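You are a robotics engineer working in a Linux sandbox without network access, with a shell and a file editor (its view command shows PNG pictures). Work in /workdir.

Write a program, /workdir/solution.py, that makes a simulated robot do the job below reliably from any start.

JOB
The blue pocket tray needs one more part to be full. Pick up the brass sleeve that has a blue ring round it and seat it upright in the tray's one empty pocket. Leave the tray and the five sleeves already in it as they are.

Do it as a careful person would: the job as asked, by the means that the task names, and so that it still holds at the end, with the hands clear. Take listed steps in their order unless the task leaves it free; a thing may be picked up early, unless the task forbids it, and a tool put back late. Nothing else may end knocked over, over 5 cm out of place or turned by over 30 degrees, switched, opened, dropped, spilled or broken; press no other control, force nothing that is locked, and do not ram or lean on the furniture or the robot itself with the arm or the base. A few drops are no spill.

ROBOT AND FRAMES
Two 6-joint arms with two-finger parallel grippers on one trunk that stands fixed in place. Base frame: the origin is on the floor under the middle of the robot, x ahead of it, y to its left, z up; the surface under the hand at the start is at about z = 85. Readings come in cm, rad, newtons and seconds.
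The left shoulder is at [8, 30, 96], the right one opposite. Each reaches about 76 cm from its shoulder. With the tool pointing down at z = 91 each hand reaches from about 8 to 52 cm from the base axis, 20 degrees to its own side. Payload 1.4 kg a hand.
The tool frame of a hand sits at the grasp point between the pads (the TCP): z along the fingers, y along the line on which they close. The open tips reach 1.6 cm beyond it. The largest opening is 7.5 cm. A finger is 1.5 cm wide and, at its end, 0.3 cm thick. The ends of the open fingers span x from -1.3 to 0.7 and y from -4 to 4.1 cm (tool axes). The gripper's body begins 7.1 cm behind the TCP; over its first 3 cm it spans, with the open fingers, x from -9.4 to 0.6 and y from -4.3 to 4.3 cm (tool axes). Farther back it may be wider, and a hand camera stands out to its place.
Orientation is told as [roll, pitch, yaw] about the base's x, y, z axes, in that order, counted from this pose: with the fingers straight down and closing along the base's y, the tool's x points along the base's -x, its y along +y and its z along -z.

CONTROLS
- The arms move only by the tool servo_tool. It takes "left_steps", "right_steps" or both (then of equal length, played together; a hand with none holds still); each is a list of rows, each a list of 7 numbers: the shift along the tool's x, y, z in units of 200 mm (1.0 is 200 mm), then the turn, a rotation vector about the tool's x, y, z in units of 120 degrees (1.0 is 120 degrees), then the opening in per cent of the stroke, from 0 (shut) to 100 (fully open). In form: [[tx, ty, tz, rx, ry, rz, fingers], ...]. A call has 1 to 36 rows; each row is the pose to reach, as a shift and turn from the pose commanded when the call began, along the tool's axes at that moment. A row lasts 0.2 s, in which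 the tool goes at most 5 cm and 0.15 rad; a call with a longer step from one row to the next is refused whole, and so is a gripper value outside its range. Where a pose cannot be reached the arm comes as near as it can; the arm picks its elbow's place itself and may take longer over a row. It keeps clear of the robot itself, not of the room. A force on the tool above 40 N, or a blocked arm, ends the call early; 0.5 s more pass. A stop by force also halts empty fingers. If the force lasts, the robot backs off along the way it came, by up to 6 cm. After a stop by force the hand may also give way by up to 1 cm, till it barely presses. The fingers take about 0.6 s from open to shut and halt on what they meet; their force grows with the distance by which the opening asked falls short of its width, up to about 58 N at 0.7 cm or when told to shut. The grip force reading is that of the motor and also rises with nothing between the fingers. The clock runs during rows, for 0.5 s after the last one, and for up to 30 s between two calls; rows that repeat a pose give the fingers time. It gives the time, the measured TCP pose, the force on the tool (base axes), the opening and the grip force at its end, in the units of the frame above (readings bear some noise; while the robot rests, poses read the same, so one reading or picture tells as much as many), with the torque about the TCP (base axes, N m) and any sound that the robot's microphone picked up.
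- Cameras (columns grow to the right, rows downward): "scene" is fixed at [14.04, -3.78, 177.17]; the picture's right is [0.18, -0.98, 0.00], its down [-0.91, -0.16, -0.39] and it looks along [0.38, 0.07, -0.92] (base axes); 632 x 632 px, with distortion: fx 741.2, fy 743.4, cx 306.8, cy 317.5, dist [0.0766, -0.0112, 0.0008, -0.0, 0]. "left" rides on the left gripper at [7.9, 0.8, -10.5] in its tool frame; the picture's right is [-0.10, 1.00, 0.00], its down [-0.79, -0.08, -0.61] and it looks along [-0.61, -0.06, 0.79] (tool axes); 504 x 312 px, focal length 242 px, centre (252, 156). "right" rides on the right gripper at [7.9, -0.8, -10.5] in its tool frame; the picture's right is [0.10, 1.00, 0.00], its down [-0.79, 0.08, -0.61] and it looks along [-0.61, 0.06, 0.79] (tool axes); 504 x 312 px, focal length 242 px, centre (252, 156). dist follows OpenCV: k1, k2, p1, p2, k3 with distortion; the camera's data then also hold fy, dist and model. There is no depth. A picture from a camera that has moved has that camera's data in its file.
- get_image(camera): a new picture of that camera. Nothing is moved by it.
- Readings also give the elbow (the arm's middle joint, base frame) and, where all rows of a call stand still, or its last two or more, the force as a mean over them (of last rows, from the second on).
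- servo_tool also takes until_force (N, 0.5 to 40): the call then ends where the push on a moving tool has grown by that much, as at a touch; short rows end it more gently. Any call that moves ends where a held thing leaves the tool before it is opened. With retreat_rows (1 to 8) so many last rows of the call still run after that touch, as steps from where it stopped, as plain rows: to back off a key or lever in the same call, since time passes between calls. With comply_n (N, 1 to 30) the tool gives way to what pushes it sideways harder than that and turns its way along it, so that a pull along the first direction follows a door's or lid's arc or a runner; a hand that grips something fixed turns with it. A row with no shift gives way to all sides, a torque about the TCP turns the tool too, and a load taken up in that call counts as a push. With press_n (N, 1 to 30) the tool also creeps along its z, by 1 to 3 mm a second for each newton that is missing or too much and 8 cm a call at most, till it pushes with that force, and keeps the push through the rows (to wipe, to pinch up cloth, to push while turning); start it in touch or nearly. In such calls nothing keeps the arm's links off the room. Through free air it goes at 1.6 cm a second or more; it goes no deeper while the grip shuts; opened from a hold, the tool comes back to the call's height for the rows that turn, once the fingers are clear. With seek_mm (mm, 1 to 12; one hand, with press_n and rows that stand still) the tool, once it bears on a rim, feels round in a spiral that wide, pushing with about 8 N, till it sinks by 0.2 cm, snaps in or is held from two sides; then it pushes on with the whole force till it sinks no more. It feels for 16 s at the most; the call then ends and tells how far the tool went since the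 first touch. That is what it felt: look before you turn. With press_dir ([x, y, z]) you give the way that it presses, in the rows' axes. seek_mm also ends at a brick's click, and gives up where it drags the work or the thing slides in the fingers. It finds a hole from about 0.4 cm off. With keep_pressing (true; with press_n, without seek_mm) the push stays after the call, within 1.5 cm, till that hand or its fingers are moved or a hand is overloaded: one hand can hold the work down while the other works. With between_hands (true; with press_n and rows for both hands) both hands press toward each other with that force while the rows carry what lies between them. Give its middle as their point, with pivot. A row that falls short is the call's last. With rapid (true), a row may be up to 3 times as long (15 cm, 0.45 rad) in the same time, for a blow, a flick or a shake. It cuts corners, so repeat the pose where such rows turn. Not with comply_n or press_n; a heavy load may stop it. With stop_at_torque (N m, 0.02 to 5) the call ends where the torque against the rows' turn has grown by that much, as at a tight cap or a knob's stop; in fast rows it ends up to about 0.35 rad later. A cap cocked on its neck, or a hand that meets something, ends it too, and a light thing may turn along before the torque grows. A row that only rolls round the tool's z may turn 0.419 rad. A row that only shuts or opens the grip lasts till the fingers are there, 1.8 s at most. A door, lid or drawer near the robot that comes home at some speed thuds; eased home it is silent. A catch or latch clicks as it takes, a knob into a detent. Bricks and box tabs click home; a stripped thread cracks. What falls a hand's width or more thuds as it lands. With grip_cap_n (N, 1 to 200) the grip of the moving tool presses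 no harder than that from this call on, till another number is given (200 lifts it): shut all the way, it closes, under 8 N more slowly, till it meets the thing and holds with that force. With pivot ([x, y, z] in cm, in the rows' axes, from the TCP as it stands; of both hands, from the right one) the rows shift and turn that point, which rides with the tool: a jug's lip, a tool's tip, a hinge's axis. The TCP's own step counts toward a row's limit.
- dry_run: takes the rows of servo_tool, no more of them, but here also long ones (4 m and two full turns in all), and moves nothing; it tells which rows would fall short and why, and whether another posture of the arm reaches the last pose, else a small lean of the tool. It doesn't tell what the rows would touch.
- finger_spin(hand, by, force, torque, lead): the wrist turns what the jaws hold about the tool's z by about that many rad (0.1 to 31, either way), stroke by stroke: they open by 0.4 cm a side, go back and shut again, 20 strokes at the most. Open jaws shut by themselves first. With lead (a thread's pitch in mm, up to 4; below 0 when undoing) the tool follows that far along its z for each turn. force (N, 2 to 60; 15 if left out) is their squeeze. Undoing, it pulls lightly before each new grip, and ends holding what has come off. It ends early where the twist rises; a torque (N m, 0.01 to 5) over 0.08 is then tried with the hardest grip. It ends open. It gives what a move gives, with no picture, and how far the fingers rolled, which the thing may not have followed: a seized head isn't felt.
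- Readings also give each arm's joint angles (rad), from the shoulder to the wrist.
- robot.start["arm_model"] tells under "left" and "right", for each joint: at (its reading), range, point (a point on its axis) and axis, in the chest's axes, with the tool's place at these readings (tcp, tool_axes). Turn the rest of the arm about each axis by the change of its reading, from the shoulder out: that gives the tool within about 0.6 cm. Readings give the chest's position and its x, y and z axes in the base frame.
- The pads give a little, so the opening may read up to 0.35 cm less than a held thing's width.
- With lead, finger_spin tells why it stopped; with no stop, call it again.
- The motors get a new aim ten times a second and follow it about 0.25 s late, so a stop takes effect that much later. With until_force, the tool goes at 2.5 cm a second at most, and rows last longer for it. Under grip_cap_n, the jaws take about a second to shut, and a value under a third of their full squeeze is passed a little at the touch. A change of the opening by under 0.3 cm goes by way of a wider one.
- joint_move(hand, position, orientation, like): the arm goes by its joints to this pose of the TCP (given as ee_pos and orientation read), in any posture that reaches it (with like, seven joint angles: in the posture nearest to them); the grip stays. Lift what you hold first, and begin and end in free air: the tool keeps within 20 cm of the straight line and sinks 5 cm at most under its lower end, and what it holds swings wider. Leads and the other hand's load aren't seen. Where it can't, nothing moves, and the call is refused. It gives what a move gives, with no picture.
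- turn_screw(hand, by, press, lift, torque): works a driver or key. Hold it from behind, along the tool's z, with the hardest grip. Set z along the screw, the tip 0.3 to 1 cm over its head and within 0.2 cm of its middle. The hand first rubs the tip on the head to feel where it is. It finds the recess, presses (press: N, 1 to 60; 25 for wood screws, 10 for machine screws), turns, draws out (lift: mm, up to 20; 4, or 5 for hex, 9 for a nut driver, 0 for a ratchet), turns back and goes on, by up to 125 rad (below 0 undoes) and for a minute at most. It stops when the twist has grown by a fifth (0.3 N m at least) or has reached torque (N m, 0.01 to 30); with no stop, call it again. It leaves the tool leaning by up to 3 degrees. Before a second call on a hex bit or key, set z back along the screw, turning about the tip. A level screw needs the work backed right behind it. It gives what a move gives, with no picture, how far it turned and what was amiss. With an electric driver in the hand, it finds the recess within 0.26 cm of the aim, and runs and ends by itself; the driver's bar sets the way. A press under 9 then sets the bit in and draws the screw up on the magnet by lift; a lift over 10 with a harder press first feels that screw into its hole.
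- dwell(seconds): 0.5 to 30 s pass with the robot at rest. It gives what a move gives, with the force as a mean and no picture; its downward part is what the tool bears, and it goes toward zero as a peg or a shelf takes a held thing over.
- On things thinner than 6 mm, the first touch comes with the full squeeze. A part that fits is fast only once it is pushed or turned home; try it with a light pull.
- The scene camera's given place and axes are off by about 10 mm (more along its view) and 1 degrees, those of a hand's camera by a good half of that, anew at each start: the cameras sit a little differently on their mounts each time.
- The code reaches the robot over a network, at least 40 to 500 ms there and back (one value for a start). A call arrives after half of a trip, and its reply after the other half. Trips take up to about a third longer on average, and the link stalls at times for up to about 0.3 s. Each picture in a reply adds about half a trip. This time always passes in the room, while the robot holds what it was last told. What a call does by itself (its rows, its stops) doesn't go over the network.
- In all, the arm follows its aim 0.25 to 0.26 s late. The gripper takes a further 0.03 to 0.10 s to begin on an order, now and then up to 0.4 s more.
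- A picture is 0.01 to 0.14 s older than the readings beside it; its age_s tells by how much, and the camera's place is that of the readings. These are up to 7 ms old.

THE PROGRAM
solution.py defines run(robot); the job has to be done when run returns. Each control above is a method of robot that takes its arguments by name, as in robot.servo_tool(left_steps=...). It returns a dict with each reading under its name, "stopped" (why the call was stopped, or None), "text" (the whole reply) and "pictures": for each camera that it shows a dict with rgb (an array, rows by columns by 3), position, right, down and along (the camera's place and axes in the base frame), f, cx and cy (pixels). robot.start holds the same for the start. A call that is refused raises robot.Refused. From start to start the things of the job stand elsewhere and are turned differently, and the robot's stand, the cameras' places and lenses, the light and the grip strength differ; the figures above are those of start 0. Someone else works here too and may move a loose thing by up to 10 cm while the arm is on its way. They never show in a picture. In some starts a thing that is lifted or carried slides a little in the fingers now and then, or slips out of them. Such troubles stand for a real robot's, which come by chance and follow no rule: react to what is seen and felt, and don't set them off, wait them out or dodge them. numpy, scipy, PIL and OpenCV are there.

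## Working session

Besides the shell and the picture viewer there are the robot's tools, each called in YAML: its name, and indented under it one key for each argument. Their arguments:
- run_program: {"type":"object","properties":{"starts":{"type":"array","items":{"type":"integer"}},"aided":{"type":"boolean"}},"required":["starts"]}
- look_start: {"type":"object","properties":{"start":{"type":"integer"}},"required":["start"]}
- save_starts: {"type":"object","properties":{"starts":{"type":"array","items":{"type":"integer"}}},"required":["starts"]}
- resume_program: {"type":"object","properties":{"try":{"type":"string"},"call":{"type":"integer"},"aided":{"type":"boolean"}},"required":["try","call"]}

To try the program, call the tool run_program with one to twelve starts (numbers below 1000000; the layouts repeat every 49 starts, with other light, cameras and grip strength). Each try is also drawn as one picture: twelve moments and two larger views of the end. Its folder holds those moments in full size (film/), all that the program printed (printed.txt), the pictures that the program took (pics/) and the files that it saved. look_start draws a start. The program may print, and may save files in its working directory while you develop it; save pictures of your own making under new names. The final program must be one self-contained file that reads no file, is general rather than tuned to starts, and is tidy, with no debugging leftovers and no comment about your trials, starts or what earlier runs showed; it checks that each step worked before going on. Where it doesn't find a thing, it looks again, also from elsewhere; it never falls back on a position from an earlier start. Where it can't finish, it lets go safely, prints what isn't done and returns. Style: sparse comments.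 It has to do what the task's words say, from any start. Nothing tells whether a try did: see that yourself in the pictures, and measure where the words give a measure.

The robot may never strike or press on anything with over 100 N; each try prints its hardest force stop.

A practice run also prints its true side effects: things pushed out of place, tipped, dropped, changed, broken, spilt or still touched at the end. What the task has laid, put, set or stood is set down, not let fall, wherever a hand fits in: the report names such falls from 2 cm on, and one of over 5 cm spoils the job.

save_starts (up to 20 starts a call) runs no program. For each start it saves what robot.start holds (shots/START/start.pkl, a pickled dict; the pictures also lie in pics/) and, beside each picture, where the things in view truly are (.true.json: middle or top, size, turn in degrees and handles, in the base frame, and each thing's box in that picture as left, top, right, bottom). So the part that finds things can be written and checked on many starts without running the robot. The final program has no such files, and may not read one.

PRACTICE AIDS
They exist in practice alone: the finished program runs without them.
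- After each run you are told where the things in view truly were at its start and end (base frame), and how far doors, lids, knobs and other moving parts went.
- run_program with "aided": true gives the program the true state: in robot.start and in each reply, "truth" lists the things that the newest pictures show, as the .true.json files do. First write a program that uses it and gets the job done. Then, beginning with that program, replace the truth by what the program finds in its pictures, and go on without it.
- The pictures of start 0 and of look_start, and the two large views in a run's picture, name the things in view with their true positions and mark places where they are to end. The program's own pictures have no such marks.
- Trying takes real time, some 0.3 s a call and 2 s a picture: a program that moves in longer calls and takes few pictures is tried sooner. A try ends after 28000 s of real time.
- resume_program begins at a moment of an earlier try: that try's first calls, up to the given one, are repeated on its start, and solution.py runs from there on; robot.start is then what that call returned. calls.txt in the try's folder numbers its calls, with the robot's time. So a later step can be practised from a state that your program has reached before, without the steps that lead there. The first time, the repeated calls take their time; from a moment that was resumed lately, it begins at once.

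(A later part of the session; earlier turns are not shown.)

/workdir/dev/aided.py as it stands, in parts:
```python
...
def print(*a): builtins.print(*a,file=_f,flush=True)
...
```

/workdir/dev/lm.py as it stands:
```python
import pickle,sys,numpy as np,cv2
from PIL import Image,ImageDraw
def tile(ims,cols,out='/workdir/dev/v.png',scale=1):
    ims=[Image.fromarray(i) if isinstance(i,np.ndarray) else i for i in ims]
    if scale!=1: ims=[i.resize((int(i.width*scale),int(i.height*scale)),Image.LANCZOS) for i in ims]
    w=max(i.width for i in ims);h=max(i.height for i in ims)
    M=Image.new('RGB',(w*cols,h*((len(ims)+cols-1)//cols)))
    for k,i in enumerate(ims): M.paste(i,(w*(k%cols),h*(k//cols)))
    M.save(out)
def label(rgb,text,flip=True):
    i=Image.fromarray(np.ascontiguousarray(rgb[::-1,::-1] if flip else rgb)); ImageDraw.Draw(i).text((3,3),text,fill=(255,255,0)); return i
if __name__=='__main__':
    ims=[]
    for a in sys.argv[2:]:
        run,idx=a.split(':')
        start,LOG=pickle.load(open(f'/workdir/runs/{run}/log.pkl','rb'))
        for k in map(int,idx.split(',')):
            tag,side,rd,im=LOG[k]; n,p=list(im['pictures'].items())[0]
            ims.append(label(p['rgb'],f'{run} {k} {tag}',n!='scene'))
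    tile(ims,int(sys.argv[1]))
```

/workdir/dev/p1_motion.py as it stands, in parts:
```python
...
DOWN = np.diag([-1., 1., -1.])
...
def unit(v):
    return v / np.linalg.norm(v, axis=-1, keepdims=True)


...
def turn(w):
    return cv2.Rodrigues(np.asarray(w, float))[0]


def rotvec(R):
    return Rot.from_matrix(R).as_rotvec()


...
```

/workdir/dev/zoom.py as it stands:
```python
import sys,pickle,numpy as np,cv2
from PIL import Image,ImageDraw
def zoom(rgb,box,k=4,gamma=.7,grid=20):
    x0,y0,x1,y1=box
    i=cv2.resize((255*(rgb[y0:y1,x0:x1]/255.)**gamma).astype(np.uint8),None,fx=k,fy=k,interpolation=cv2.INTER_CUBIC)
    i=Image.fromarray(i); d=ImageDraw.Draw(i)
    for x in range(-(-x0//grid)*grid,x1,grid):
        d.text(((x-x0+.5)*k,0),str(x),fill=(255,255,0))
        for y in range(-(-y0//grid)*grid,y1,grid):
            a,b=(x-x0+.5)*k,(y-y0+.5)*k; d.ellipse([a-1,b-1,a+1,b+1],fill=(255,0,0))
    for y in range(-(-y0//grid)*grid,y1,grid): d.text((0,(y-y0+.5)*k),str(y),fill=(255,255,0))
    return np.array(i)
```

View /workdir/dev/v.png

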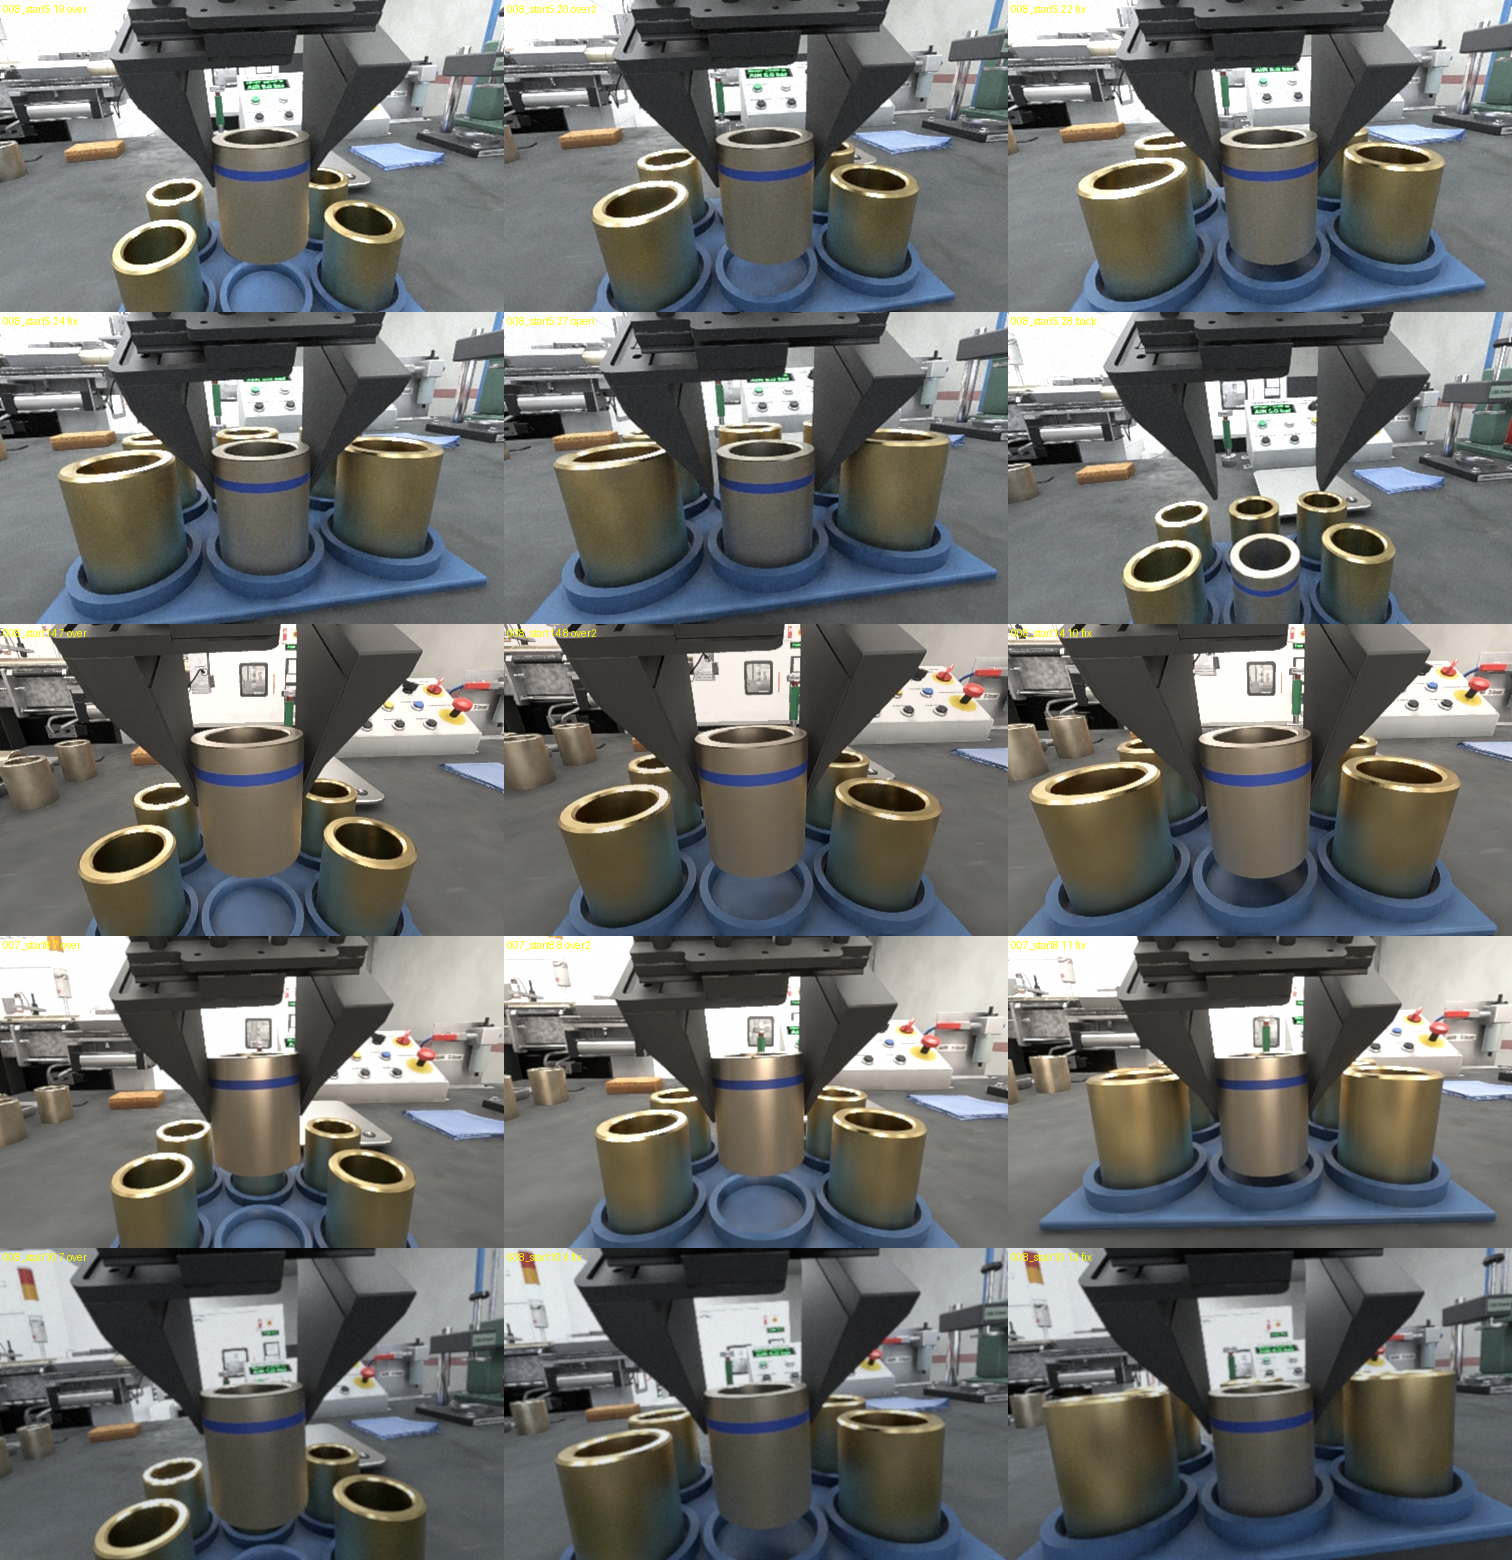

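```bash
cd /workdir; cat > dev/t3.py <<'E'
import pickle,sys,glob,numpy as np,json
sys.path.insert(0,'dev')
from p1_motion import *
np.set_printoptions(precision=3,suppress=True,linewidth=200)
A={'left':[],'right':[],'scene':[]};keys=set()
for f in sorted(glob.glob('shots/*/start.pkl')):
    s=pickle.load(open(f,'rb'))
    for side in ('left','right'):
        p=s['pictures'][side]; keys.add((side,)+tuple(sorted(p)))
        R=Rot.from_euler('xyz',s[side+'_orientation']).as_matrix()@DOWN
        A[side].append(np.r_[R.T@(np.array(p['position'])-s[side+'_ee_pos']),R.T@p['along'],p['f'],p['cx'],p['cy'],p['rgb'].shape])
    p=s['pictures']['scene']; keys.add(tuple(sorted(p)))
    A['scene'].append(np.r_[p['position'],p['along'],p['f'],p['cx'],p['cy'],p['dist'],p['rgb'].shape,s['chest position']])
for k,v in A.items(): print(k);print(np.min(v,0));print(np.max(v,0))
print(keys); print(s.keys())
print(open('shots/5/pics/000_scene.true.json').read()[:1500])
E
python3 dev/t3.py; cat dev/fing0.py
```

```text
left
[  7.867   0.728 -10.545  -0.611  -0.062   0.789 242.1   252.    156.    312.    504.      3.   ]
[  8.087   0.829 -10.358  -0.606  -0.057   0.793 242.1   252.    156.    312.    504.      3.   ]
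right
[  7.816  -0.894 -10.513  -0.611   0.057   0.79  242.1   252.    156.    312.    504.      3.   ]
[  8.199  -0.678 -10.216  -0.607   0.063   0.792 242.1   252.    156.    312.    504.      3.   ]
scene
[  9.18  -24.28  174.11   -0.345  -0.284  -0.995 602.7   306.8   317.5     0.077  -0.011   0.001  -0.      0.    632.    632.      3.     -0.03   -0.02   95.97 ]
[ 77.66   25.81  218.17    0.431   0.461  -0.868 852.9   306.8   317.5     0.077  -0.011   0.001  -0.      0.    632.    632.      3.      0.02    0.02   96.02 ]
{('age_s', 'along', 'cx', 'cy', 'dist', 'down', 'f', 'fy', 'model', 'position', 'rgb', 'right'), ('right', 'age_s', 'along', 'cx', 'cy', 'down', 'f', 'position', 'rgb', 'right'), ('left', 'age_s', 'along', 'cx', 'cy', 'down', 'f', 'position', 'rgb', 'right')}
dict_keys(['stopped', 'text', 't', 'left_ee_pos', 'left_orientation', 'left_contact_force', 'left_ft_torque', 'left_grip_width', 'left_finger_force', 'left_joint angles', 'left_elbow', 'right_ee_pos', 'right_orientation', 'right_contact_force', 'right_ft_torque', 'right_grip_width', 'right_finger_force', 'right_joint angles', 'right_elbow', 'chest position', 'chest axes', 'pictures', 'arm_model'])
{"time_s": 0.0, "things": [{"name": "blue-ringed brass sleeve", "centre": [66.9, -11.7, 88.2], "size": [5.3, 5.3, 6.4], "yaw": 130.0, "tilt": 0, "foot_top_z": [85.0, 91.3], "box": [347, 488, 398, 540]}, {"name": "front middle pocket", "top": [51.9, 15.0, 85.6], "size": [5.9, 5.9], "yaw": -90.0}, {"name": "turned brass sleeve", "centre": [51.9, 22.5, 88.9], "size": [5.3, 5.3, 6.7], "yaw": -90.0, "tilt": 0, "foot_top_z": [85.6, 92.3], "box": [434, 186, 488, 245]}, {"name": "turned brass sleeve", "centre": [59.7, 22.5, 88.9], "size": [5.3, 5.3, 6.7], "yaw": -74.0, "tilt": 0, "foot_top_z": [85.6, 92.3], "box":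 [481, 227, 540, 285]}, {"name": "pocket tray", "centre": [55.8, 15.0, 85.8], "size": [23.0, 16.0, 1.6], "yaw": -90.0, "tilt": 0, "foot_top_z": [85.0, 86.6], "box": [334, 183, 548, 398]}, {"name": "turned brass sleeve", "centre": [59.7, 15.0, 88.9], "size": [5.3, 5.3, 6.7], "yaw": -90.0, "tilt": 0, "foot_top_z": [85.6, 92.3], "box": [443, 273, 499, 328]}, {"name": "turned brass sleeve", "centre": [51.9, 7.5, 88.9], "size": [5.3, 5.3, 6.7], "yaw": -90.0, "tilt": 0, "foot_top_z": [85.6, 92.3], "box": [357, 277, 406, 332]}, {"name": "turned brass sleeve", "centre": [59.7, 7.5, 88.9], "size": [5.3, 5.3, 6.7], "yaw": -27.0, "tilt": 0, "foot_top_z": [85.6, 92.3], "box": [405, 320, 458, 373]}, {"name": "parts scale tare button", "centre": [69.7, -1.5, 86.9], "handles": [[69.7, -1.5, 87.1]], "moves": "slides", "axis": [0.0, 0.0, -1.0], "now": -0.0, "shut_open": [0.0, 0.2], "box": [4
import sys,pickle,numpy as np,cv2,glob
sys.path.insert(0,'dev')
from scipy.optimize import least_squares
from scipy.spatial.transform import Rotation as Rot
D=np.diag([-1.,1,-1])
def nominal(side):
    P=[];C=[]
    for f in glob.glob('shots/*/start.pkl'):
        d=pickle.load(open(f,'rb')); p=d['pictures'][side]
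        R=Rot.from_euler('xyz',d[side+'_orientation']).as_matrix()@D
        P.append(R.T@(p['position']-d[side+'_ee_pos'])); C.append(np.array([p['right'],p['down'],p['along']])@R)
    return np.median(P,0),np.median(C,0),np.std(P,0)
for s in('left','right'): print(nominal(s))
P,C,_=nominal('left')
def proj(X,o): v=(np.atleast_2d(X)-P-o)@C.T; return v[:,:2]/v[:,2:]*242.1+[251.5,155.5]
def back(uv,o,axis,val):
    d=C.T@[(uv[0]-251.5)/242.1,(uv[1]-155.5)/242.1,1]; return P+o+d*(val-(P+o)[axis])/d[axis]
def r(x):
    o=x[:3]; return np.r_[(proj([[.3,-3.75,1.6],[.3,3.75,1.6]],o)-[[197.5,138.5],[321,127.5]]).ravel(),(proj([[x[3],-3.75,x[4]],[x[3],3.75,x[4]]],o)-[[163.5,235],[370,220]]).ravel()]
s=least_squares(r,[0,0,0,.6,-4]); o=s.x[:3]; print(s.x,s.fun)
for uv in((202,151),(203,220),(203,282),(152.5,251.5)): print(back(uv,o,1,-3.75))
for uv in((318.5,140),(333.5,246),(387,242)): print(back(uv,o,1,3.75))
for uv in((194,139),(184,158),(111,238),(102.5,255.5),(152.5,251.5),(324,128),(345,155),(414,205),(447,254),(387,242)): print(uv,back(uv,o,0,s.x[3]))
```

```bash
cd /workdir; cat > dev/t4.py <<'E'
import pickle,sys,glob,numpy as np
sys.path.insert(0,'dev')
from zoom import zoom
from lm import tile
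ims=[]
for run,k in (('008_start5',3),('007_start8',1)):
    start,LOG=pickle.load(open(f'runs/{run}/log.pkl','rb'))
    p=list(LOG[k][3]['pictures'].values())[0]
    ims.append(zoom(p['rgb'],(10,110,490,312),3,.55))
tile(ims,1)
E
python3 dev/t4.py
```

```text
(no output)
```

View /workdir/dev/v.png

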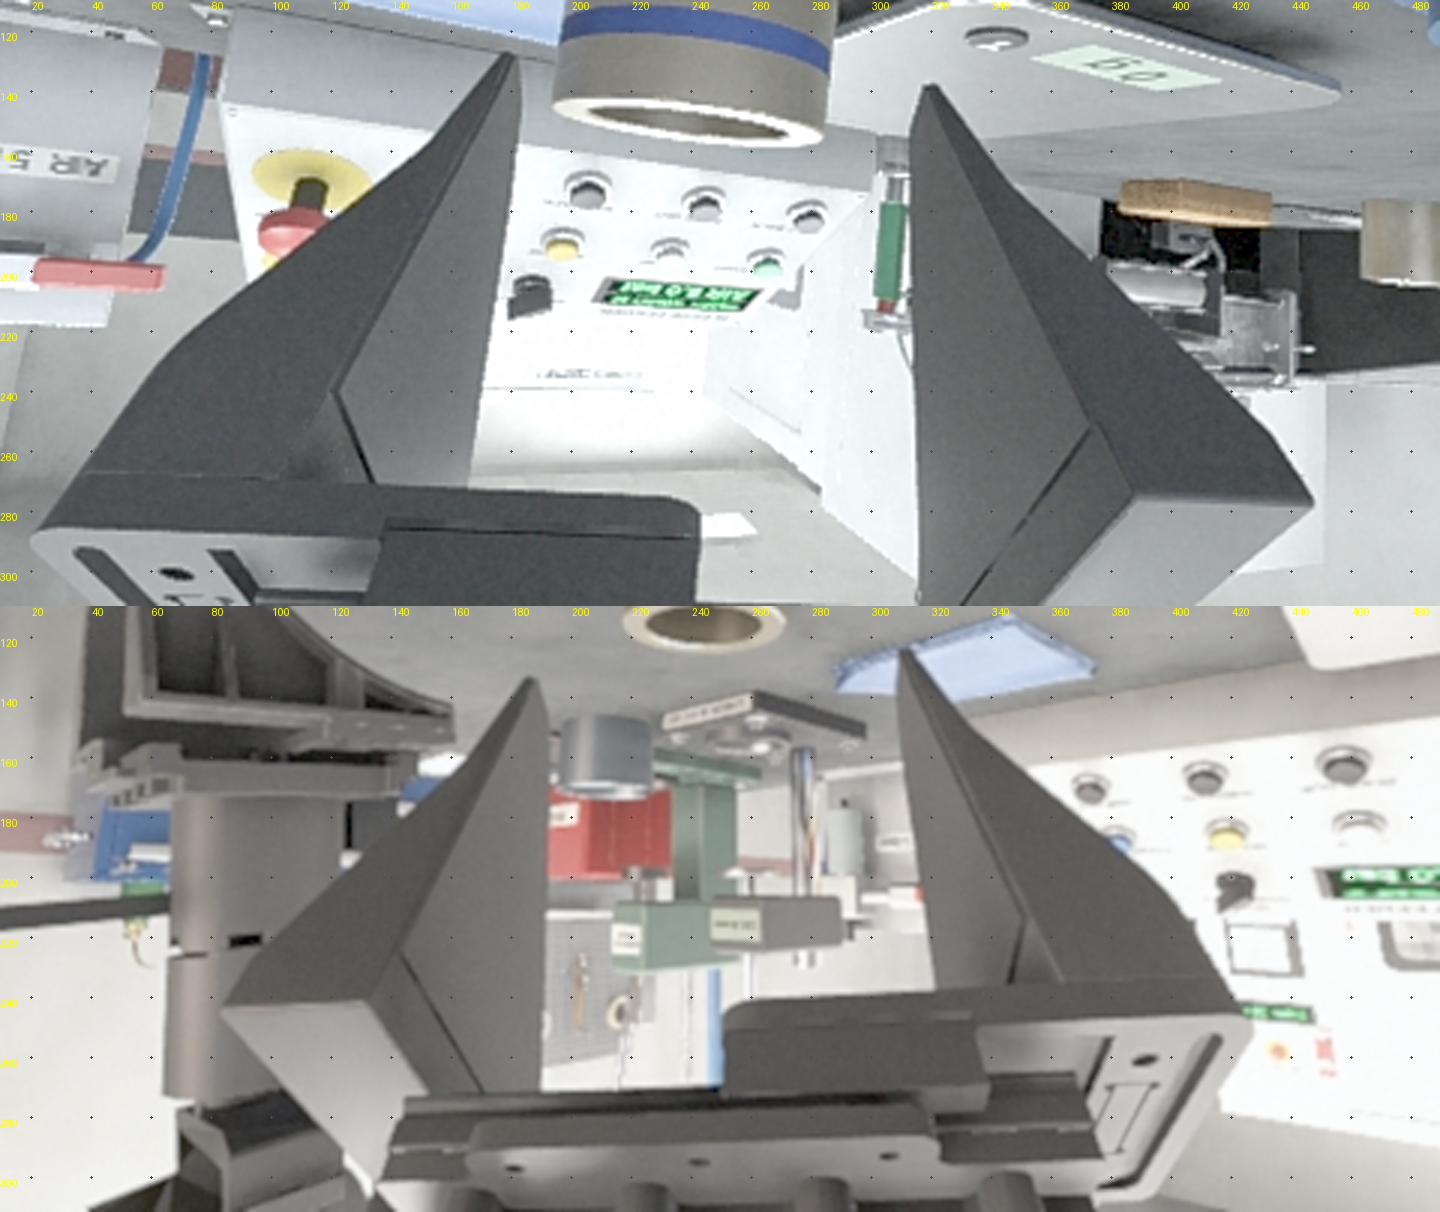

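```bash
cd /workdir; cat > dev/p2_vision.py <<'E'


class View:
    """A picture with its camera pose, colour maps and edge-direction maps."""

    def __init__(self, picture, pose=None):
        self.position, self.axes = pose or camera_pose(picture)
        self.focal = np.array([picture['f'], picture.get('fy', picture['f'])])
        self.centre = np.array([picture['cx'], picture['cy']]) - .5
        self.dist = picture.get('dist', [0, 0])
        rgb = blur(picture['rgb'].astype('f4'), 1) + 20
        light, blue = np.log(rgb.mean(2)), np.log(rgb[..., 2] / rgb[..., 0])
        light, blue = light - np.median(light), blue - np.median(blue)
        self.blue = blue
        self.colours = np.dstack([np.clip((blue - .2) / .12, -1, 1), np.clip(-blue / .2, -1, 1),
                                  np.clip((light - blur(light, 8)) / .35, -1, 1)])
        self.channels = np.dstack([rgb.mean(2) / blur(rgb.mean(2), 6), blue])
        slope = np.stack([cv2.Sobel(self.channels, -1, *d) / 8 for d in ((1, 0), (0, 1))], -1) @ [1, 1j]
        edges = (slope ** 2).sum(2) / ((np.abs(slope) ** 2).sum(2) + .02 ** 2)
        self.edges = np.dstack([edges.real, edges.imag]).astype('f4')
        self.free = np.ones(blue.shape, 'f4')
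        self.maps = {}

    def hide(self, points):
        hull = cv2.convexHull(np.clip(self.project(points), -2000, 2000).astype(np.int32))
        cv2.fillConvexPoly(self.free, hull, 0)
        cv2.polylines(self.free, [hull], True, 0, 5)
        self.maps = {}

    def level(self, size):
        if size not in self.maps:
            free = self.free[..., None]
            self.maps[size] = np.pad(np.dstack([blur(self.edges * free, size) * max(1, size / 2),
                                                blur(self.colours * free, size / 2)]), [(1, 1), (1, 1), (0, 0)])
        return self.maps[size]

    def project(self, points):
        local = (points - self.position) @ self.axes
        xy = local[..., :2] / np.maximum(local[..., 2:], .5)
        r2 = np.minimum((xy ** 2).sum(-1, keepdims=True), 2)
        return xy * (1 + r2 * (self.dist[0] + r2 * self.dist[1])) * self.focal + self.centre

    def ray(self, pixel):
        xy = (pixel - self.centre) / self.focal
        xy = xy / (1 + self.dist[0] * (xy ** 2).sum(-1, keepdims=True))
        return np.insert(xy, 2, 1, -1) @ self.axes.T

    def trace(self, edges):
        """Pixels and unit normals of edge samples (point, tangent)."""
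        pixels = self.project(edges[..., 0, :])
        along = self.project(edges[..., 0, :] + .01 * edges[..., 1, :]) - pixels
        return pixels, unit(along[..., ::-1] * [1, -1] + 1e-9)

    def score(self, shape, t, R, size):
        """How well a shape matches at each of many poses."""
        maps = self.level(size)
        look = lambda uv: maps[np.clip(uv[..., 1] + 1.5, 0, len(maps) - 1).astype(int),
                               np.clip(uv[..., 0] + 1.5, 0, maps.shape[1] - 1).astype(int)]
        points, tangents, spots = (x @ np.swapaxes(R, -1, -2) for x in (*shape.edges.swapaxes(0, 1), shape.spots))
        pixels, normal = self.trace(np.stack(np.broadcast_arrays(points + t[:, None], tangents), -2))
        x, y = normal[..., 0], normal[..., 1]
        found = look(pixels)
        score = (found[..., 0] * (x * x - y * y) + found[..., 1] * 2 * x * y).mean(1)
        return score + (look(self.project(spots + t[:, None]))[..., 2:] * shape.tints).sum((1, 2))

    def offsets(self, pixels, normals, reach):
        """Distance along each normal to the best edge nearby, and how clear that edge is."""
        steps = np.arange(-reach - 1, reach + 1.1, .5)
        uv = (pixels[:, None] + steps[:, None] * normals[:, None]).astype('f4')
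        profile = cv2.remap(self.channels, uv, None, cv2.INTER_LINEAR, borderMode=cv2.BORDER_REPLICATE)
        slope = np.linalg.norm(profile[:, 2:] - profile[:, :-2], axis=2)
        left, mid, right = slope[:, :-2], slope[:, 1:-1], slope[:, 2:]
        steps = steps[2:-2]
        way = cv2.remap(self.edges, uv[:, 2:-2], None, cv2.INTER_LINEAR) @ [1, 1j]
        clear = np.clip((way * (normals @ [1, -1j])[:, None] ** 2).real, 0, 1) * ((mid > left) & (mid >= right))
        best = np.arange(len(uv)), (clear * mid ** .3 * np.exp(-(steps / reach) ** 2)).argmax(1)
        shift = (right - left)[best] / (2 * mid - left - right + 1e-6)[best] / 4
        seen = cv2.remap(self.free, uv, None, cv2.INTER_NEAREST).min(1)
        return steps[best[1]] + np.clip(shift, -.25, .25), clear[best] * seen, seen


def blur(image, size):
    return cv2.GaussianBlur(image, (0, 0), size)


def camera_pose(picture):
    axes = np.array([picture['right'], picture['down'], picture['along']]).T
    return np.array(picture['position']), Rot.from_matrix(axes).as_matrix()


def local(pose, point):
    return (point - pose[0]) @ pose[1]


def search(view, model, pose, spread, sizes=(6, 6, 6, 3, 3, 3, 1.5, 1.5, 1.5)):
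    """Coarse-to-fine random search for the pose at which a model matches the picture."""
    random = np.random.default_rng(0)
    mean, cover = np.zeros(6), np.eye(6)
    for size in sizes:
        shape = model(local(moved(pose, spread @ mean), view.position))
        tries = np.vstack([mean, random.multivariate_normal(mean, cover, 300)])
        change = tries @ spread.T
        score = view.score(shape, pose[0] + change[:, :3], Rot.from_rotvec(change[:, 3:]).as_matrix() @ pose[1], size)
        best = tries[np.argsort(.004 * (tries ** 2).sum(1) - score)[:24]]
        mean, cover = best[:10].mean(0), np.cov(best.T) + .15 * cover
    return moved(pose, spread @ mean)


def moved(pose, change):
    return pose[0] + change[:3], turn(change[3:]) @ pose[1]


def refine(view, model, pose, spread, guess=None):
    """Least-squares fit of a model's edges; gives the pose and the share of its edges that were found."""
    guess = guess or pose
    stiff = np.linalg.inv(spread @ spread.T)
    for reach in (5, 5, 4, 3, 3, 2, 2):
        edges = model(local(pose, view.position)).edges @ pose[1].T
        lever = edges[:, 0].copy()
        edges[:, 0] += pose[0]
        pixels, normals = view.trace(edges)
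        offset, clear, seen = view.offsets(pixels, normals, reach)
        J = np.stack([((view.project(edges[:, 0] + .01 * e) - pixels) * normals).sum(1) * 100 for e in np.eye(3)], 1)
        J = np.hstack([J, np.cross(lever, J)])
        drift = np.r_[pose[0] - guess[0], rotvec(pose[1] @ guess[1].T)]
        step = np.zeros(6)
        for _ in range(3):
            weight = clear / (1 + ((offset - J @ step) / (.3 * reach)) ** 2) / 2
            step = np.linalg.solve(J.T * weight @ J + stiff, J.T @ (weight * offset) - stiff @ drift)
        pose = moved(pose, step)
    return pose, ((clear > .3) & (np.abs(offset) < 1.5)).sum() / max(seen.sum(), .3 * len(seen))


def line(a, b, n):
    a, b = np.array(a, float), np.array(b, float)
    return np.stack([a + (np.arange(n)[:, None] + .5) / n * (b - a), np.tile(unit(b - a), (n, 1))], 1)


def arc(centre, radius, n, middle=0., half=np.pi):
    angle = middle + half * ((2 * np.arange(n) + 1) / n - 1)
    c, s, zero = np.cos(angle), np.sin(angle), np.zeros(n)
    return np.stack([centre + radius * np.c_[c, s, zero], np.c_[-s, c, zero]], 1)


class Shape:
    """Edge samples, and groups of spots that should be more or less blue, yellow and bright."""

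    def __init__(self, edges, groups=(), shown=None):
        keep = lambda x, points: x if shown is None else x[shown(points)]
        self.edges = np.vstack(edges)
        self.edges = keep(self.edges, self.edges[:, 0])
        groups = [(keep(x[:, 0], x[:, 0]), tint) for x, tint in groups]
        self.spots = np.vstack([np.zeros((0, 3))] + [x for x, _ in groups])
        self.tints = np.vstack([np.zeros((0, 3))] + [np.tile(t, (len(x), 1)) / max(len(x), 1) for x, t in groups])
E
cat > dev/fing1.py <<'E'
import pickle,sys,glob,numpy as np
exec(open('dev/p1_motion.py').read()+open('dev/p2_vision.py').read())
sys.path.insert(0,'dev')
from lm import tile,label
np.set_printoptions(precision=2,suppress=True,linewidth=200)
def mount(s,side):
    R=Rot.from_euler('xyz',s[side+'_orientation']).as_matrix()@DOWN
    p,A=camera_pose(s['pictures'][side]); return R.T@(p-s[side+'_ee_pos']),R.T@A
V=np.array([[-5.0,3.75,-4.0],[-.8,3.75,1.6],[.3,3.75,1.6],[.5,3.95,1.5],[.75,4.0,-1.2],[.75,5.65,-5.2],[.75,5.65,-6.2],[.75,3.75,-5.4]])
SEG=[(0,1,14),(1,2,3),(3,4,10),(4,5,14),(5,6,5),(2,7,8)]
def model_of(V):
    E=[line(V[a]*[1,s,1],V[b]*[1,s,1],n) for s in (1,-1) for a,b,n in SEG]
    S=Shape(E); return lambda eye:S
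def draw(v,rgb,shape,pose,k=2,col=(255,0,0)):
    i=cv2.resize((255*(rgb/255.)**.7).astype('u1'),None,fx=k,fy=k,interpolation=cv2.INTER_CUBIC)
    for u in v.project(shape.edges[:,0]@pose[1].T+pose[0]): cv2.circle(i,tuple(np.round((u+.5)*k-.5).astype(int).tolist()),1,col,-1)
    return i
SP=np.diag([.7,.7,.7,.015,.015,.015])
if __name__=='__main__':
  ims=[];D=[]
  for f in sorted(glob.glob('runs/00[78]*/log.pkl')):
    start,LOG=pickle.load(open(f,'rb')); seen=set()
    for tag,side,rd,im in LOG:
        if tag in('hover','pre','near') :
            pic=im['pictures'][side]
            v=View(pic,mount(start,side)); m=model_of(V); g=(np.zeros(3),np.eye(3))
            p=search(v,m,g,SP,(12,12,6,6,6,3,3,1.5)); p,q=refine(v,m,p,SP,g)
            print(f[5:16],side,tag,p[0],np.degrees(rotvec(p[1])),round(q,2))
            if side not in seen: ims.append(draw(v,pic['rgb'],m(0),p,1)[100:]); seen.add(side)
  tile(ims,3)
E
python3 dev/fing1.py
```

```text
007_start12 left hover [-0.87 -0.36  0.11] [ 0.27 -0.71  0.04] 0.87
007_start12 left pre [-0.87 -0.36  0.13] [ 0.26 -0.55 -0.04] 0.87
007_start12 left near [-0.87 -0.36  0.14] [ 0.25 -0.53 -0.  ] 0.84
007_start3/ left hover [ 0.37  0.39 -0.64] [ 0.64 -0.49 -0.52] 0.88
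007_start3/ left pre [ 0.35  0.38 -0.64] [ 0.57 -0.79 -0.58] 0.81
007_start3/ left near [ 0.36  0.38 -0.65] [ 0.49 -0.67 -0.65] 0.84
007_start3/ left hover [ 0.36  0.39 -0.59] [ 0.61 -0.43 -0.56] 0.81
007_start3/ left pre [ 0.35  0.39 -0.62] [ 0.68 -0.6  -0.51] 0.87
007_start3/ left near [ 0.36  0.38 -0.61] [ 0.67 -0.42 -0.55] 0.84
007_start4/ right hover [ 0.87 -0.16 -1.43] [-0.07 -0.12 -0.07] 0.9
007_start4/ right pre [ 0.87 -0.16 -1.42] [-0.06 -0.15 -0.07] 0.81
007_start4/ right near [ 0.85 -0.17 -1.42] [ 0.01 -0.26 -0.06] 0.81
007_start4/ left hover [ 0.44 -0.03 -1.46] [ 0.27 -0.61 -0.08] 0.89
007_start4/ left pre [ 0.44 -0.03 -1.46] [ 0.27 -0.68 -0.12] 0.88
007_start4/ left near [ 0.44 -0.03 -1.46] [ 0.31 -0.48 -0.15] 0.86
007_start8/ left hover [-0.15 -0.2   0.7 ] [-0.18 -0.68  0.14] 0.84
007_start8/ left pre [-0.15 -0.2   0.7 ] [-0.13 -0.84  0.18] 0.83
007_start8/ left near [-0.14 -0.2   0.7 ] [-0.08 -0.57  0.12] 0.86
008_start10 left hover [ 0.58 -0.04 -0.53] [ 0.17 -0.43  0.  ] 0.88
008_start10 left pre [ 0.57 -0.03 -0.5 ] [ 0.17 -0.45  0.03] 0.85
008_start10 left near [ 0.57 -0.03 -0.5 ] [ 0.05 -0.51 -0.1 ] 0.82
008_start11 right hover [-0.41 -0.14  0.63] [-0.62 -0.26  0.41] 0.78
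008_start11 right pre [-0.42 -0.15  0.66] [-0.57 -0.28  0.35] 0.85
008_start11 right near [-0.42 -0.15  0.69] [-0.47 -0.14  0.36] 0.81
008_start11 left hover [-0.72 -0.41 -0.49] [ 0.08 -0.49  0.08] 0.87
008_start11 left pre [-0.71 -0.41 -0.48] [ 0.06 -0.39  0.08] 0.89
008_start11 left near [-0.69 -0.42 -0.49] [ 0.07 -0.24  0.01] 0.87
008_start13 left hover [-0.43  0.43  0.54] [ 0.64 -0.5   0.  ] 0.83
008_start13 left pre [-0.44  0.43  0.54] [ 0.6  -0.68 -0.02] 0.85
008_start13 left near [-0.43  0.44  0.54] [ 0.59 -0.58  0.02] 0.89
008_start13 left hover [-0.43  0.43  0.57] [ 0.57 -0.43 -0.15] 0.84
008_start13 left pre [-0.43  0.43  0.56] [ 0.51 -0.6  -0.22] 0.86
008_start13 left near [-0.42  0.43  0.56] [ 0.61 -0.44 -0.17] 0.89
008_start14 left hover [ 0.66  0.15 -1.05] [-0.28 -0.43 -0.01] 0.87
008_start14 left pre [ 0.65  0.15 -1.05] [-0.24 -0.45  0.13] 0.87
008_start14 left near [ 0.65  0.15 -1.05] [-0.19 -0.44  0.17] 0.87
008_start35 left hover [ 0.86  0.18 -0.94] [ 0.48 -0.5  -0.45] 0.91
008_start35 left pre [ 0.87  0.18 -0.95] [ 0.45 -0.45 -0.46] 0.93
008_start35 left near [ 0.87  0.18 -0.95] [ 0.47 -0.51 -0.44] 0.9
008_start35 left hover [ 0.86  0.18 -0.95] [ 0.48 -0.59 -0.39] 0.93
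008_start35 left pre [ 0.86  0.18 -0.94] [ 0.52 -0.57 -0.42] 0.89
008_start35 left near [ 0.87  0.18 -0.96] [ 0.48 -0.56 -0.42] 0.87
008_start35 left hover [ 0.86  0.18 -0.94] [ 0.47 -0.6  -0.37] 0.81
008_start35 left pre [ 0.87  0.18 -0.94] [ 0.48 -0.52 -0.41] 0.85
008_start35 left near [ 0.87  0.18 -0.93] [ 0.44 -0.47 -0.48] 0.88
008_start40 right hover [ 1.14  0.03 -0.7 ] [-0.44  0.17  0.11] 0.85
008_start40 right pre [ 1.15  0.03 -0.7 ] [-0.38  0.17  0.16] 0.9
008_start40 right near [ 1.16  0.04 -0.69] [-0.45  0.28  0.08] 0.84
008_start5/ right hover [ 0.45 -0.01 -0.72] [ 0.05 -0.49 -0.36] 0.89
008_start5/ right pre [ 0.45 -0.01 -0.73] [ 0.1  -0.54 -0.34] 0.84
008_start5/ right near [ 0.45 -0.01 -0.73] [ 0.02 -0.5  -0.37] 0.86
008_start5/ left hover [ 0.19 -0.51  0.36] [ 0.26 -0.83  0.16] 0.93
008_start5/ left pre [ 0.19 -0.51  0.39] [ 0.25 -0.76  0.12] 0.84
008_start5/ left near [ 0.19 -0.51  0.39] [ 0.34 -0.7   0.19] 0.89
008_start6/ right hover [-0.61  0.12  0.73] [-0.5  -0.51  0.21] 0.85
008_start6/ right pre [-0.62  0.12  0.75] [-0.54 -0.53  0.19] 0.86
008_start6/ right near [-0.61  0.12  0.74] [-0.43 -0.43  0.26] 0.83
008_start6/ right hover [-0.61  0.12  0.73] [-0.5  -0.47  0.25] 0.87
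008_start6/ right pre [-0.63  0.13  0.79] [-0.44 -0.46  0.27] 0.81
008_start6/ right near [-0.61  0.12  0.76] [-0.46 -0.4   0.17] 0.87
008_start6/ left hover [ 1.28 -0.71 -0.37] [ 0.15 -0.47  0.19] 0.79
008_start6/ left pre [ 1.29 -0.7  -0.38] [ 0.15 -0.41  0.24] 0.82
008_start6/ left near [ 1.29 -0.71 -0.39] [ 0.12 -0.46  0.17] 0.81
```

View /workdir/dev/v.png

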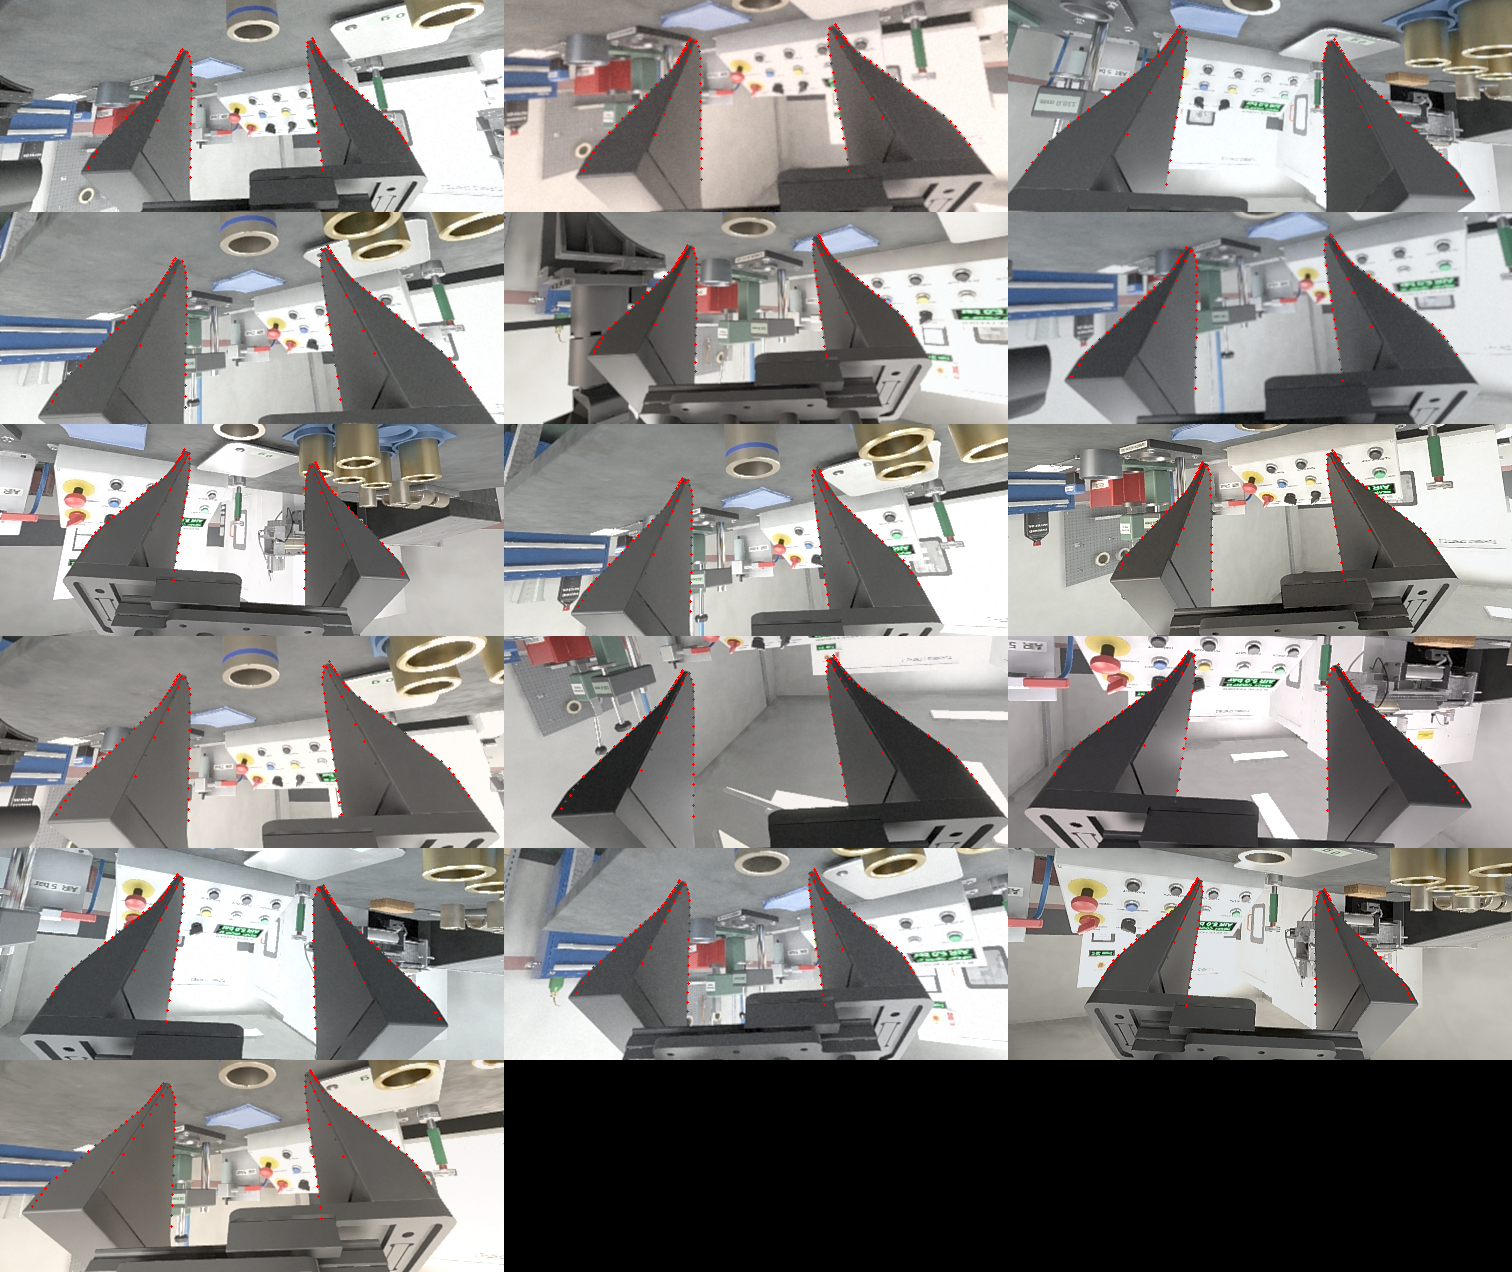

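```bash
cd /workdir; cat > dev/fing2.py <<'E'
exec(open('dev/fing1.py').read().split("if __name__")[0])
from scipy.optimize import least_squares
import time
data=[]
for f in sorted(glob.glob('runs/00[78]*/log.pkl')):
    start,LOG=pickle.load(open(f,'rb')); seen=set()
    for tag,side,rd,im in LOG:
        if tag in('hover',) and side not in seen:
            seen.add(side); data.append((f[5:16]+side,im['pictures'][side],mount(start,side))); data.append((f[5:16]+side+'S',start['pictures'][side],mount(start,side)))
for f in sorted(glob.glob('shots/*/start.pkl'))[:25]:
    s=pickle.load(open(f,'rb'))
    for side in('left','right'): data.append((f+side,s['pictures'][side],mount(s,side)))
g=(np.zeros(3),np.eye(3))
views=[View(p,m) for _,p,m in data]
for v in views: v.maps={}
poses=[]
for v in views: poses.append(search(v,model_of(V),g,SP,(12,12,6,6,6,3,3,1.5))); v.maps={}
free=[(0,0),(0,2),(1,0),(2,0),(3,1),(3,2),(4,1),(4,2),(5,1),(5,2),(6,1),(7,2),(7,0),(4,0),(5,0),(6,0)]
V0=V.copy()
for it in range(5):
    obs=[];Q=[]
    for k,v in enumerate(views):
        poses[k],q=refine(v,model_of(V),poses[k],SP,g); Q.append(q)
        e=model_of(V)(0).edges@poses[k][1].T; e[:,0]+=poses[k][0]
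        px,n=v.trace(e); o,c,s=v.offsets(px,n,3); obs.append((px+o[:,None]*n,n,c*(q>.6)))
    # joint linear solve
    nv=len(free); H=np.eye(nv)/.3**2; b=-H@np.array([V[i]-V0[i] for i in free])
    for k,v in enumerate(views):
        def res(V,pose): return ((v.project(model_of(V)(0).edges[:,0]@pose[1].T+pose[0])-obs[k][0])*obs[k][1]).sum(1)
        r=res(V,poses[k]); Jv=[]
        for i in free: W=V.copy(); W[i]+=.001; Jv.append((res(W,poses[k])-r)*1e3)
        Jv=np.array(Jv).T; Jp=np.array([(res(V,moved(poses[k],e*1e-4))-r)*1e4 for e in np.eye(6)]).T
        w=obs[k][2]/(1+(r/.7)**2); S=np.linalg.inv(SP@SP.T); d=np.r_[poses[k][0],rotvec(poses[k][1])]
        A=Jp.T*w@Jp+S; B=Jv.T*w@Jp; gp=-Jp.T@(w*r)-S@d
        H+=Jv.T*w@Jv-B@np.linalg.solve(A,B.T); b+=-Jv.T@(w*r)-B@np.linalg.solve(A,gp)
    st=np.linalg.solve(H,b)
    for i,s in zip(free,st): V[i]+=s
    P=np.array([np.r_[p[0],np.degrees(rotvec(p[1]))] for p in poses])
    print(it,np.mean(Q),np.min(Q),P.mean(0),P.std(0))
print(V.round(2).tolist())
for k in range(0,38,2): print(data[k][0],P[k],P[k+1]-P[k],round(Q[k],2),round(Q[k+1],2))
o=np.argsort(Q)[:9]; print(np.array(Q)[o])
tile([draw(views[k],data[k][1]['rgb'],model_of(V)(0),poses[k],1)[100:] for k in o],3)
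E
time python3 dev/fing2.py
```

```text
0 0.823170731707317 0.5370370370370371 [ 0.22 -0.02 -0.16  0.01 -0.49  0.  ] [0.59 0.3  0.66 0.46 0.25 0.25]
1 0.8591915085817525 0.6018518518518519 [ 0.1  -0.02 -0.14  0.01 -0.01  0.  ] [0.6  0.3  0.67 0.47 0.34 0.25]
2 0.8669828364950316 0.5925925925925926 [ 0.08 -0.03 -0.14  0.01  0.02  0.  ] [0.6  0.3  0.67 0.49 0.36 0.25]
3 0.8663053297199637 0.5833333333333334 [ 0.08 -0.03 -0.14  0.01  0.01 -0.  ] [0.6  0.3  0.67 0.5  0.38 0.26]
4 0.8675474254742547 0.5833333333333334 [ 0.07 -0.03 -0.15  0.01 -0.   -0.  ] [0.6  0.3  0.67 0.5  0.39 0.25]
[[-4.74, 3.75, -4.17], [-0.89, 3.75, 1.6], [0.3, 3.75, 1.6], [0.5, 3.99, 1.53], [0.75, 4.3, -1.47], [1.1, 5.55, -5.41], [0.77, 5.79, -6.2], [0.99, 3.75, -5.38]]
007_start12left [-1.06 -0.37  0.14  0.34 -0.76 -0.11] [ 0.01  0.01  0.04 -0.01  0.18  0.21] 0.9 0.81
007_start3/left [ 0.2   0.38 -0.63  0.53 -0.35 -0.67] [0.04 0.02 0.04 0.19 0.42 0.29] 0.9 0.87
007_start4/right [ 0.71 -0.17 -1.42 -0.09  0.22 -0.26] [ 0.01  0.01  0.05 -0.04  0.1   0.1 ] 0.89 0.94
007_start4/left [ 0.26 -0.04 -1.44  0.28 -0.51 -0.09] [0.02 0.01 0.02 0.18 0.23 0.26] 0.94 0.86
007_start8/left [-0.3  -0.21  0.69 -0.12 -0.43 -0.02] [0.03 0.01 0.06 0.1  0.4  0.18] 0.88 0.92
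008_start10left [ 0.43 -0.04 -0.51  0.17 -0.   -0.03] [0.03 0.   0.05 0.12 0.26 0.02] 0.9 0.87
008_start11right [-0.59 -0.14  0.66 -0.55 -0.12  0.55] [-0.   -0.    0.04 -0.14  0.03 -0.11] 0.87 0.87
008_start11left [-0.88 -0.42 -0.48  0.14 -0.37 -0.01] [0.   0.01 0.04 0.13 0.13 0.28] 0.89 0.89
008_start13left [-0.59  0.44  0.55  0.57 -0.33 -0.03] [-0.01  0.01  0.05  0.11 -0.08  0.17] 0.88 0.81
008_start14left [ 0.5   0.15 -1.03 -0.26 -0.02  0.07] [0.01 0.01 0.03 0.18 0.14 0.23] 0.86 0.86
008_start35left [ 0.71  0.19 -0.92  0.54 -0.06 -0.31] [ 0.04 -0.01  0.01  0.01  0.26 -0.03] 0.96 0.91
008_start40right [ 1.01  0.04 -0.68 -0.51  0.81  0.14] [ 0.02  0.    0.04 -0.09  0.26 -0.07] 0.94 0.93
008_start5/right [ 0.31 -0.   -0.72  0.06  0.01 -0.29] [ 0.   -0.01  0.06 -0.09  0.06 -0.17] 0.94 0.82
008_start5/left [ 0.04 -0.52  0.37  0.32 -0.56  0.06] [0.01 0.   0.04 0.12 0.1  0.11] 0.94 0.84
008_start6/right [-0.8   0.14  0.77 -0.61 -0.46  0.38] [-0.   -0.    0.08 -0.14  0.08 -0.15] 0.94 0.9
008_start6/left [ 1.16 -0.71 -0.39  0.18  0.22  0.16] [0.02 0.   0.01 0.17 0.27 0.1 ] 0.83 0.91
shots/0/start.pklleft [ 0.56  0.42  0.27 -0.02  0.3   0.08] [ 0.26 -0.61 -0.89 -0.72 -0.24  0.28] 0.81 0.95
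shots/1/start.pklleft [-0.51  0.18  0.61  0.55 -0.14 -0.16] [ 1.15  0.18 -0.55 -1.27  0.24  0.24] 0.86 0.8
shots/10/start.pklleft [ 0.45 -0.04 -0.46  0.29  0.25 -0.01] [ 0.63 -0.4  -0.15 -0.03  0.32 -0.17] 0.87 0.85
[0.58 0.74 0.79 0.8  0.8  0.8  0.81 0.81 0.81]
real	0m13.121s
user	0m12.746s
sys	0m0.508s
```

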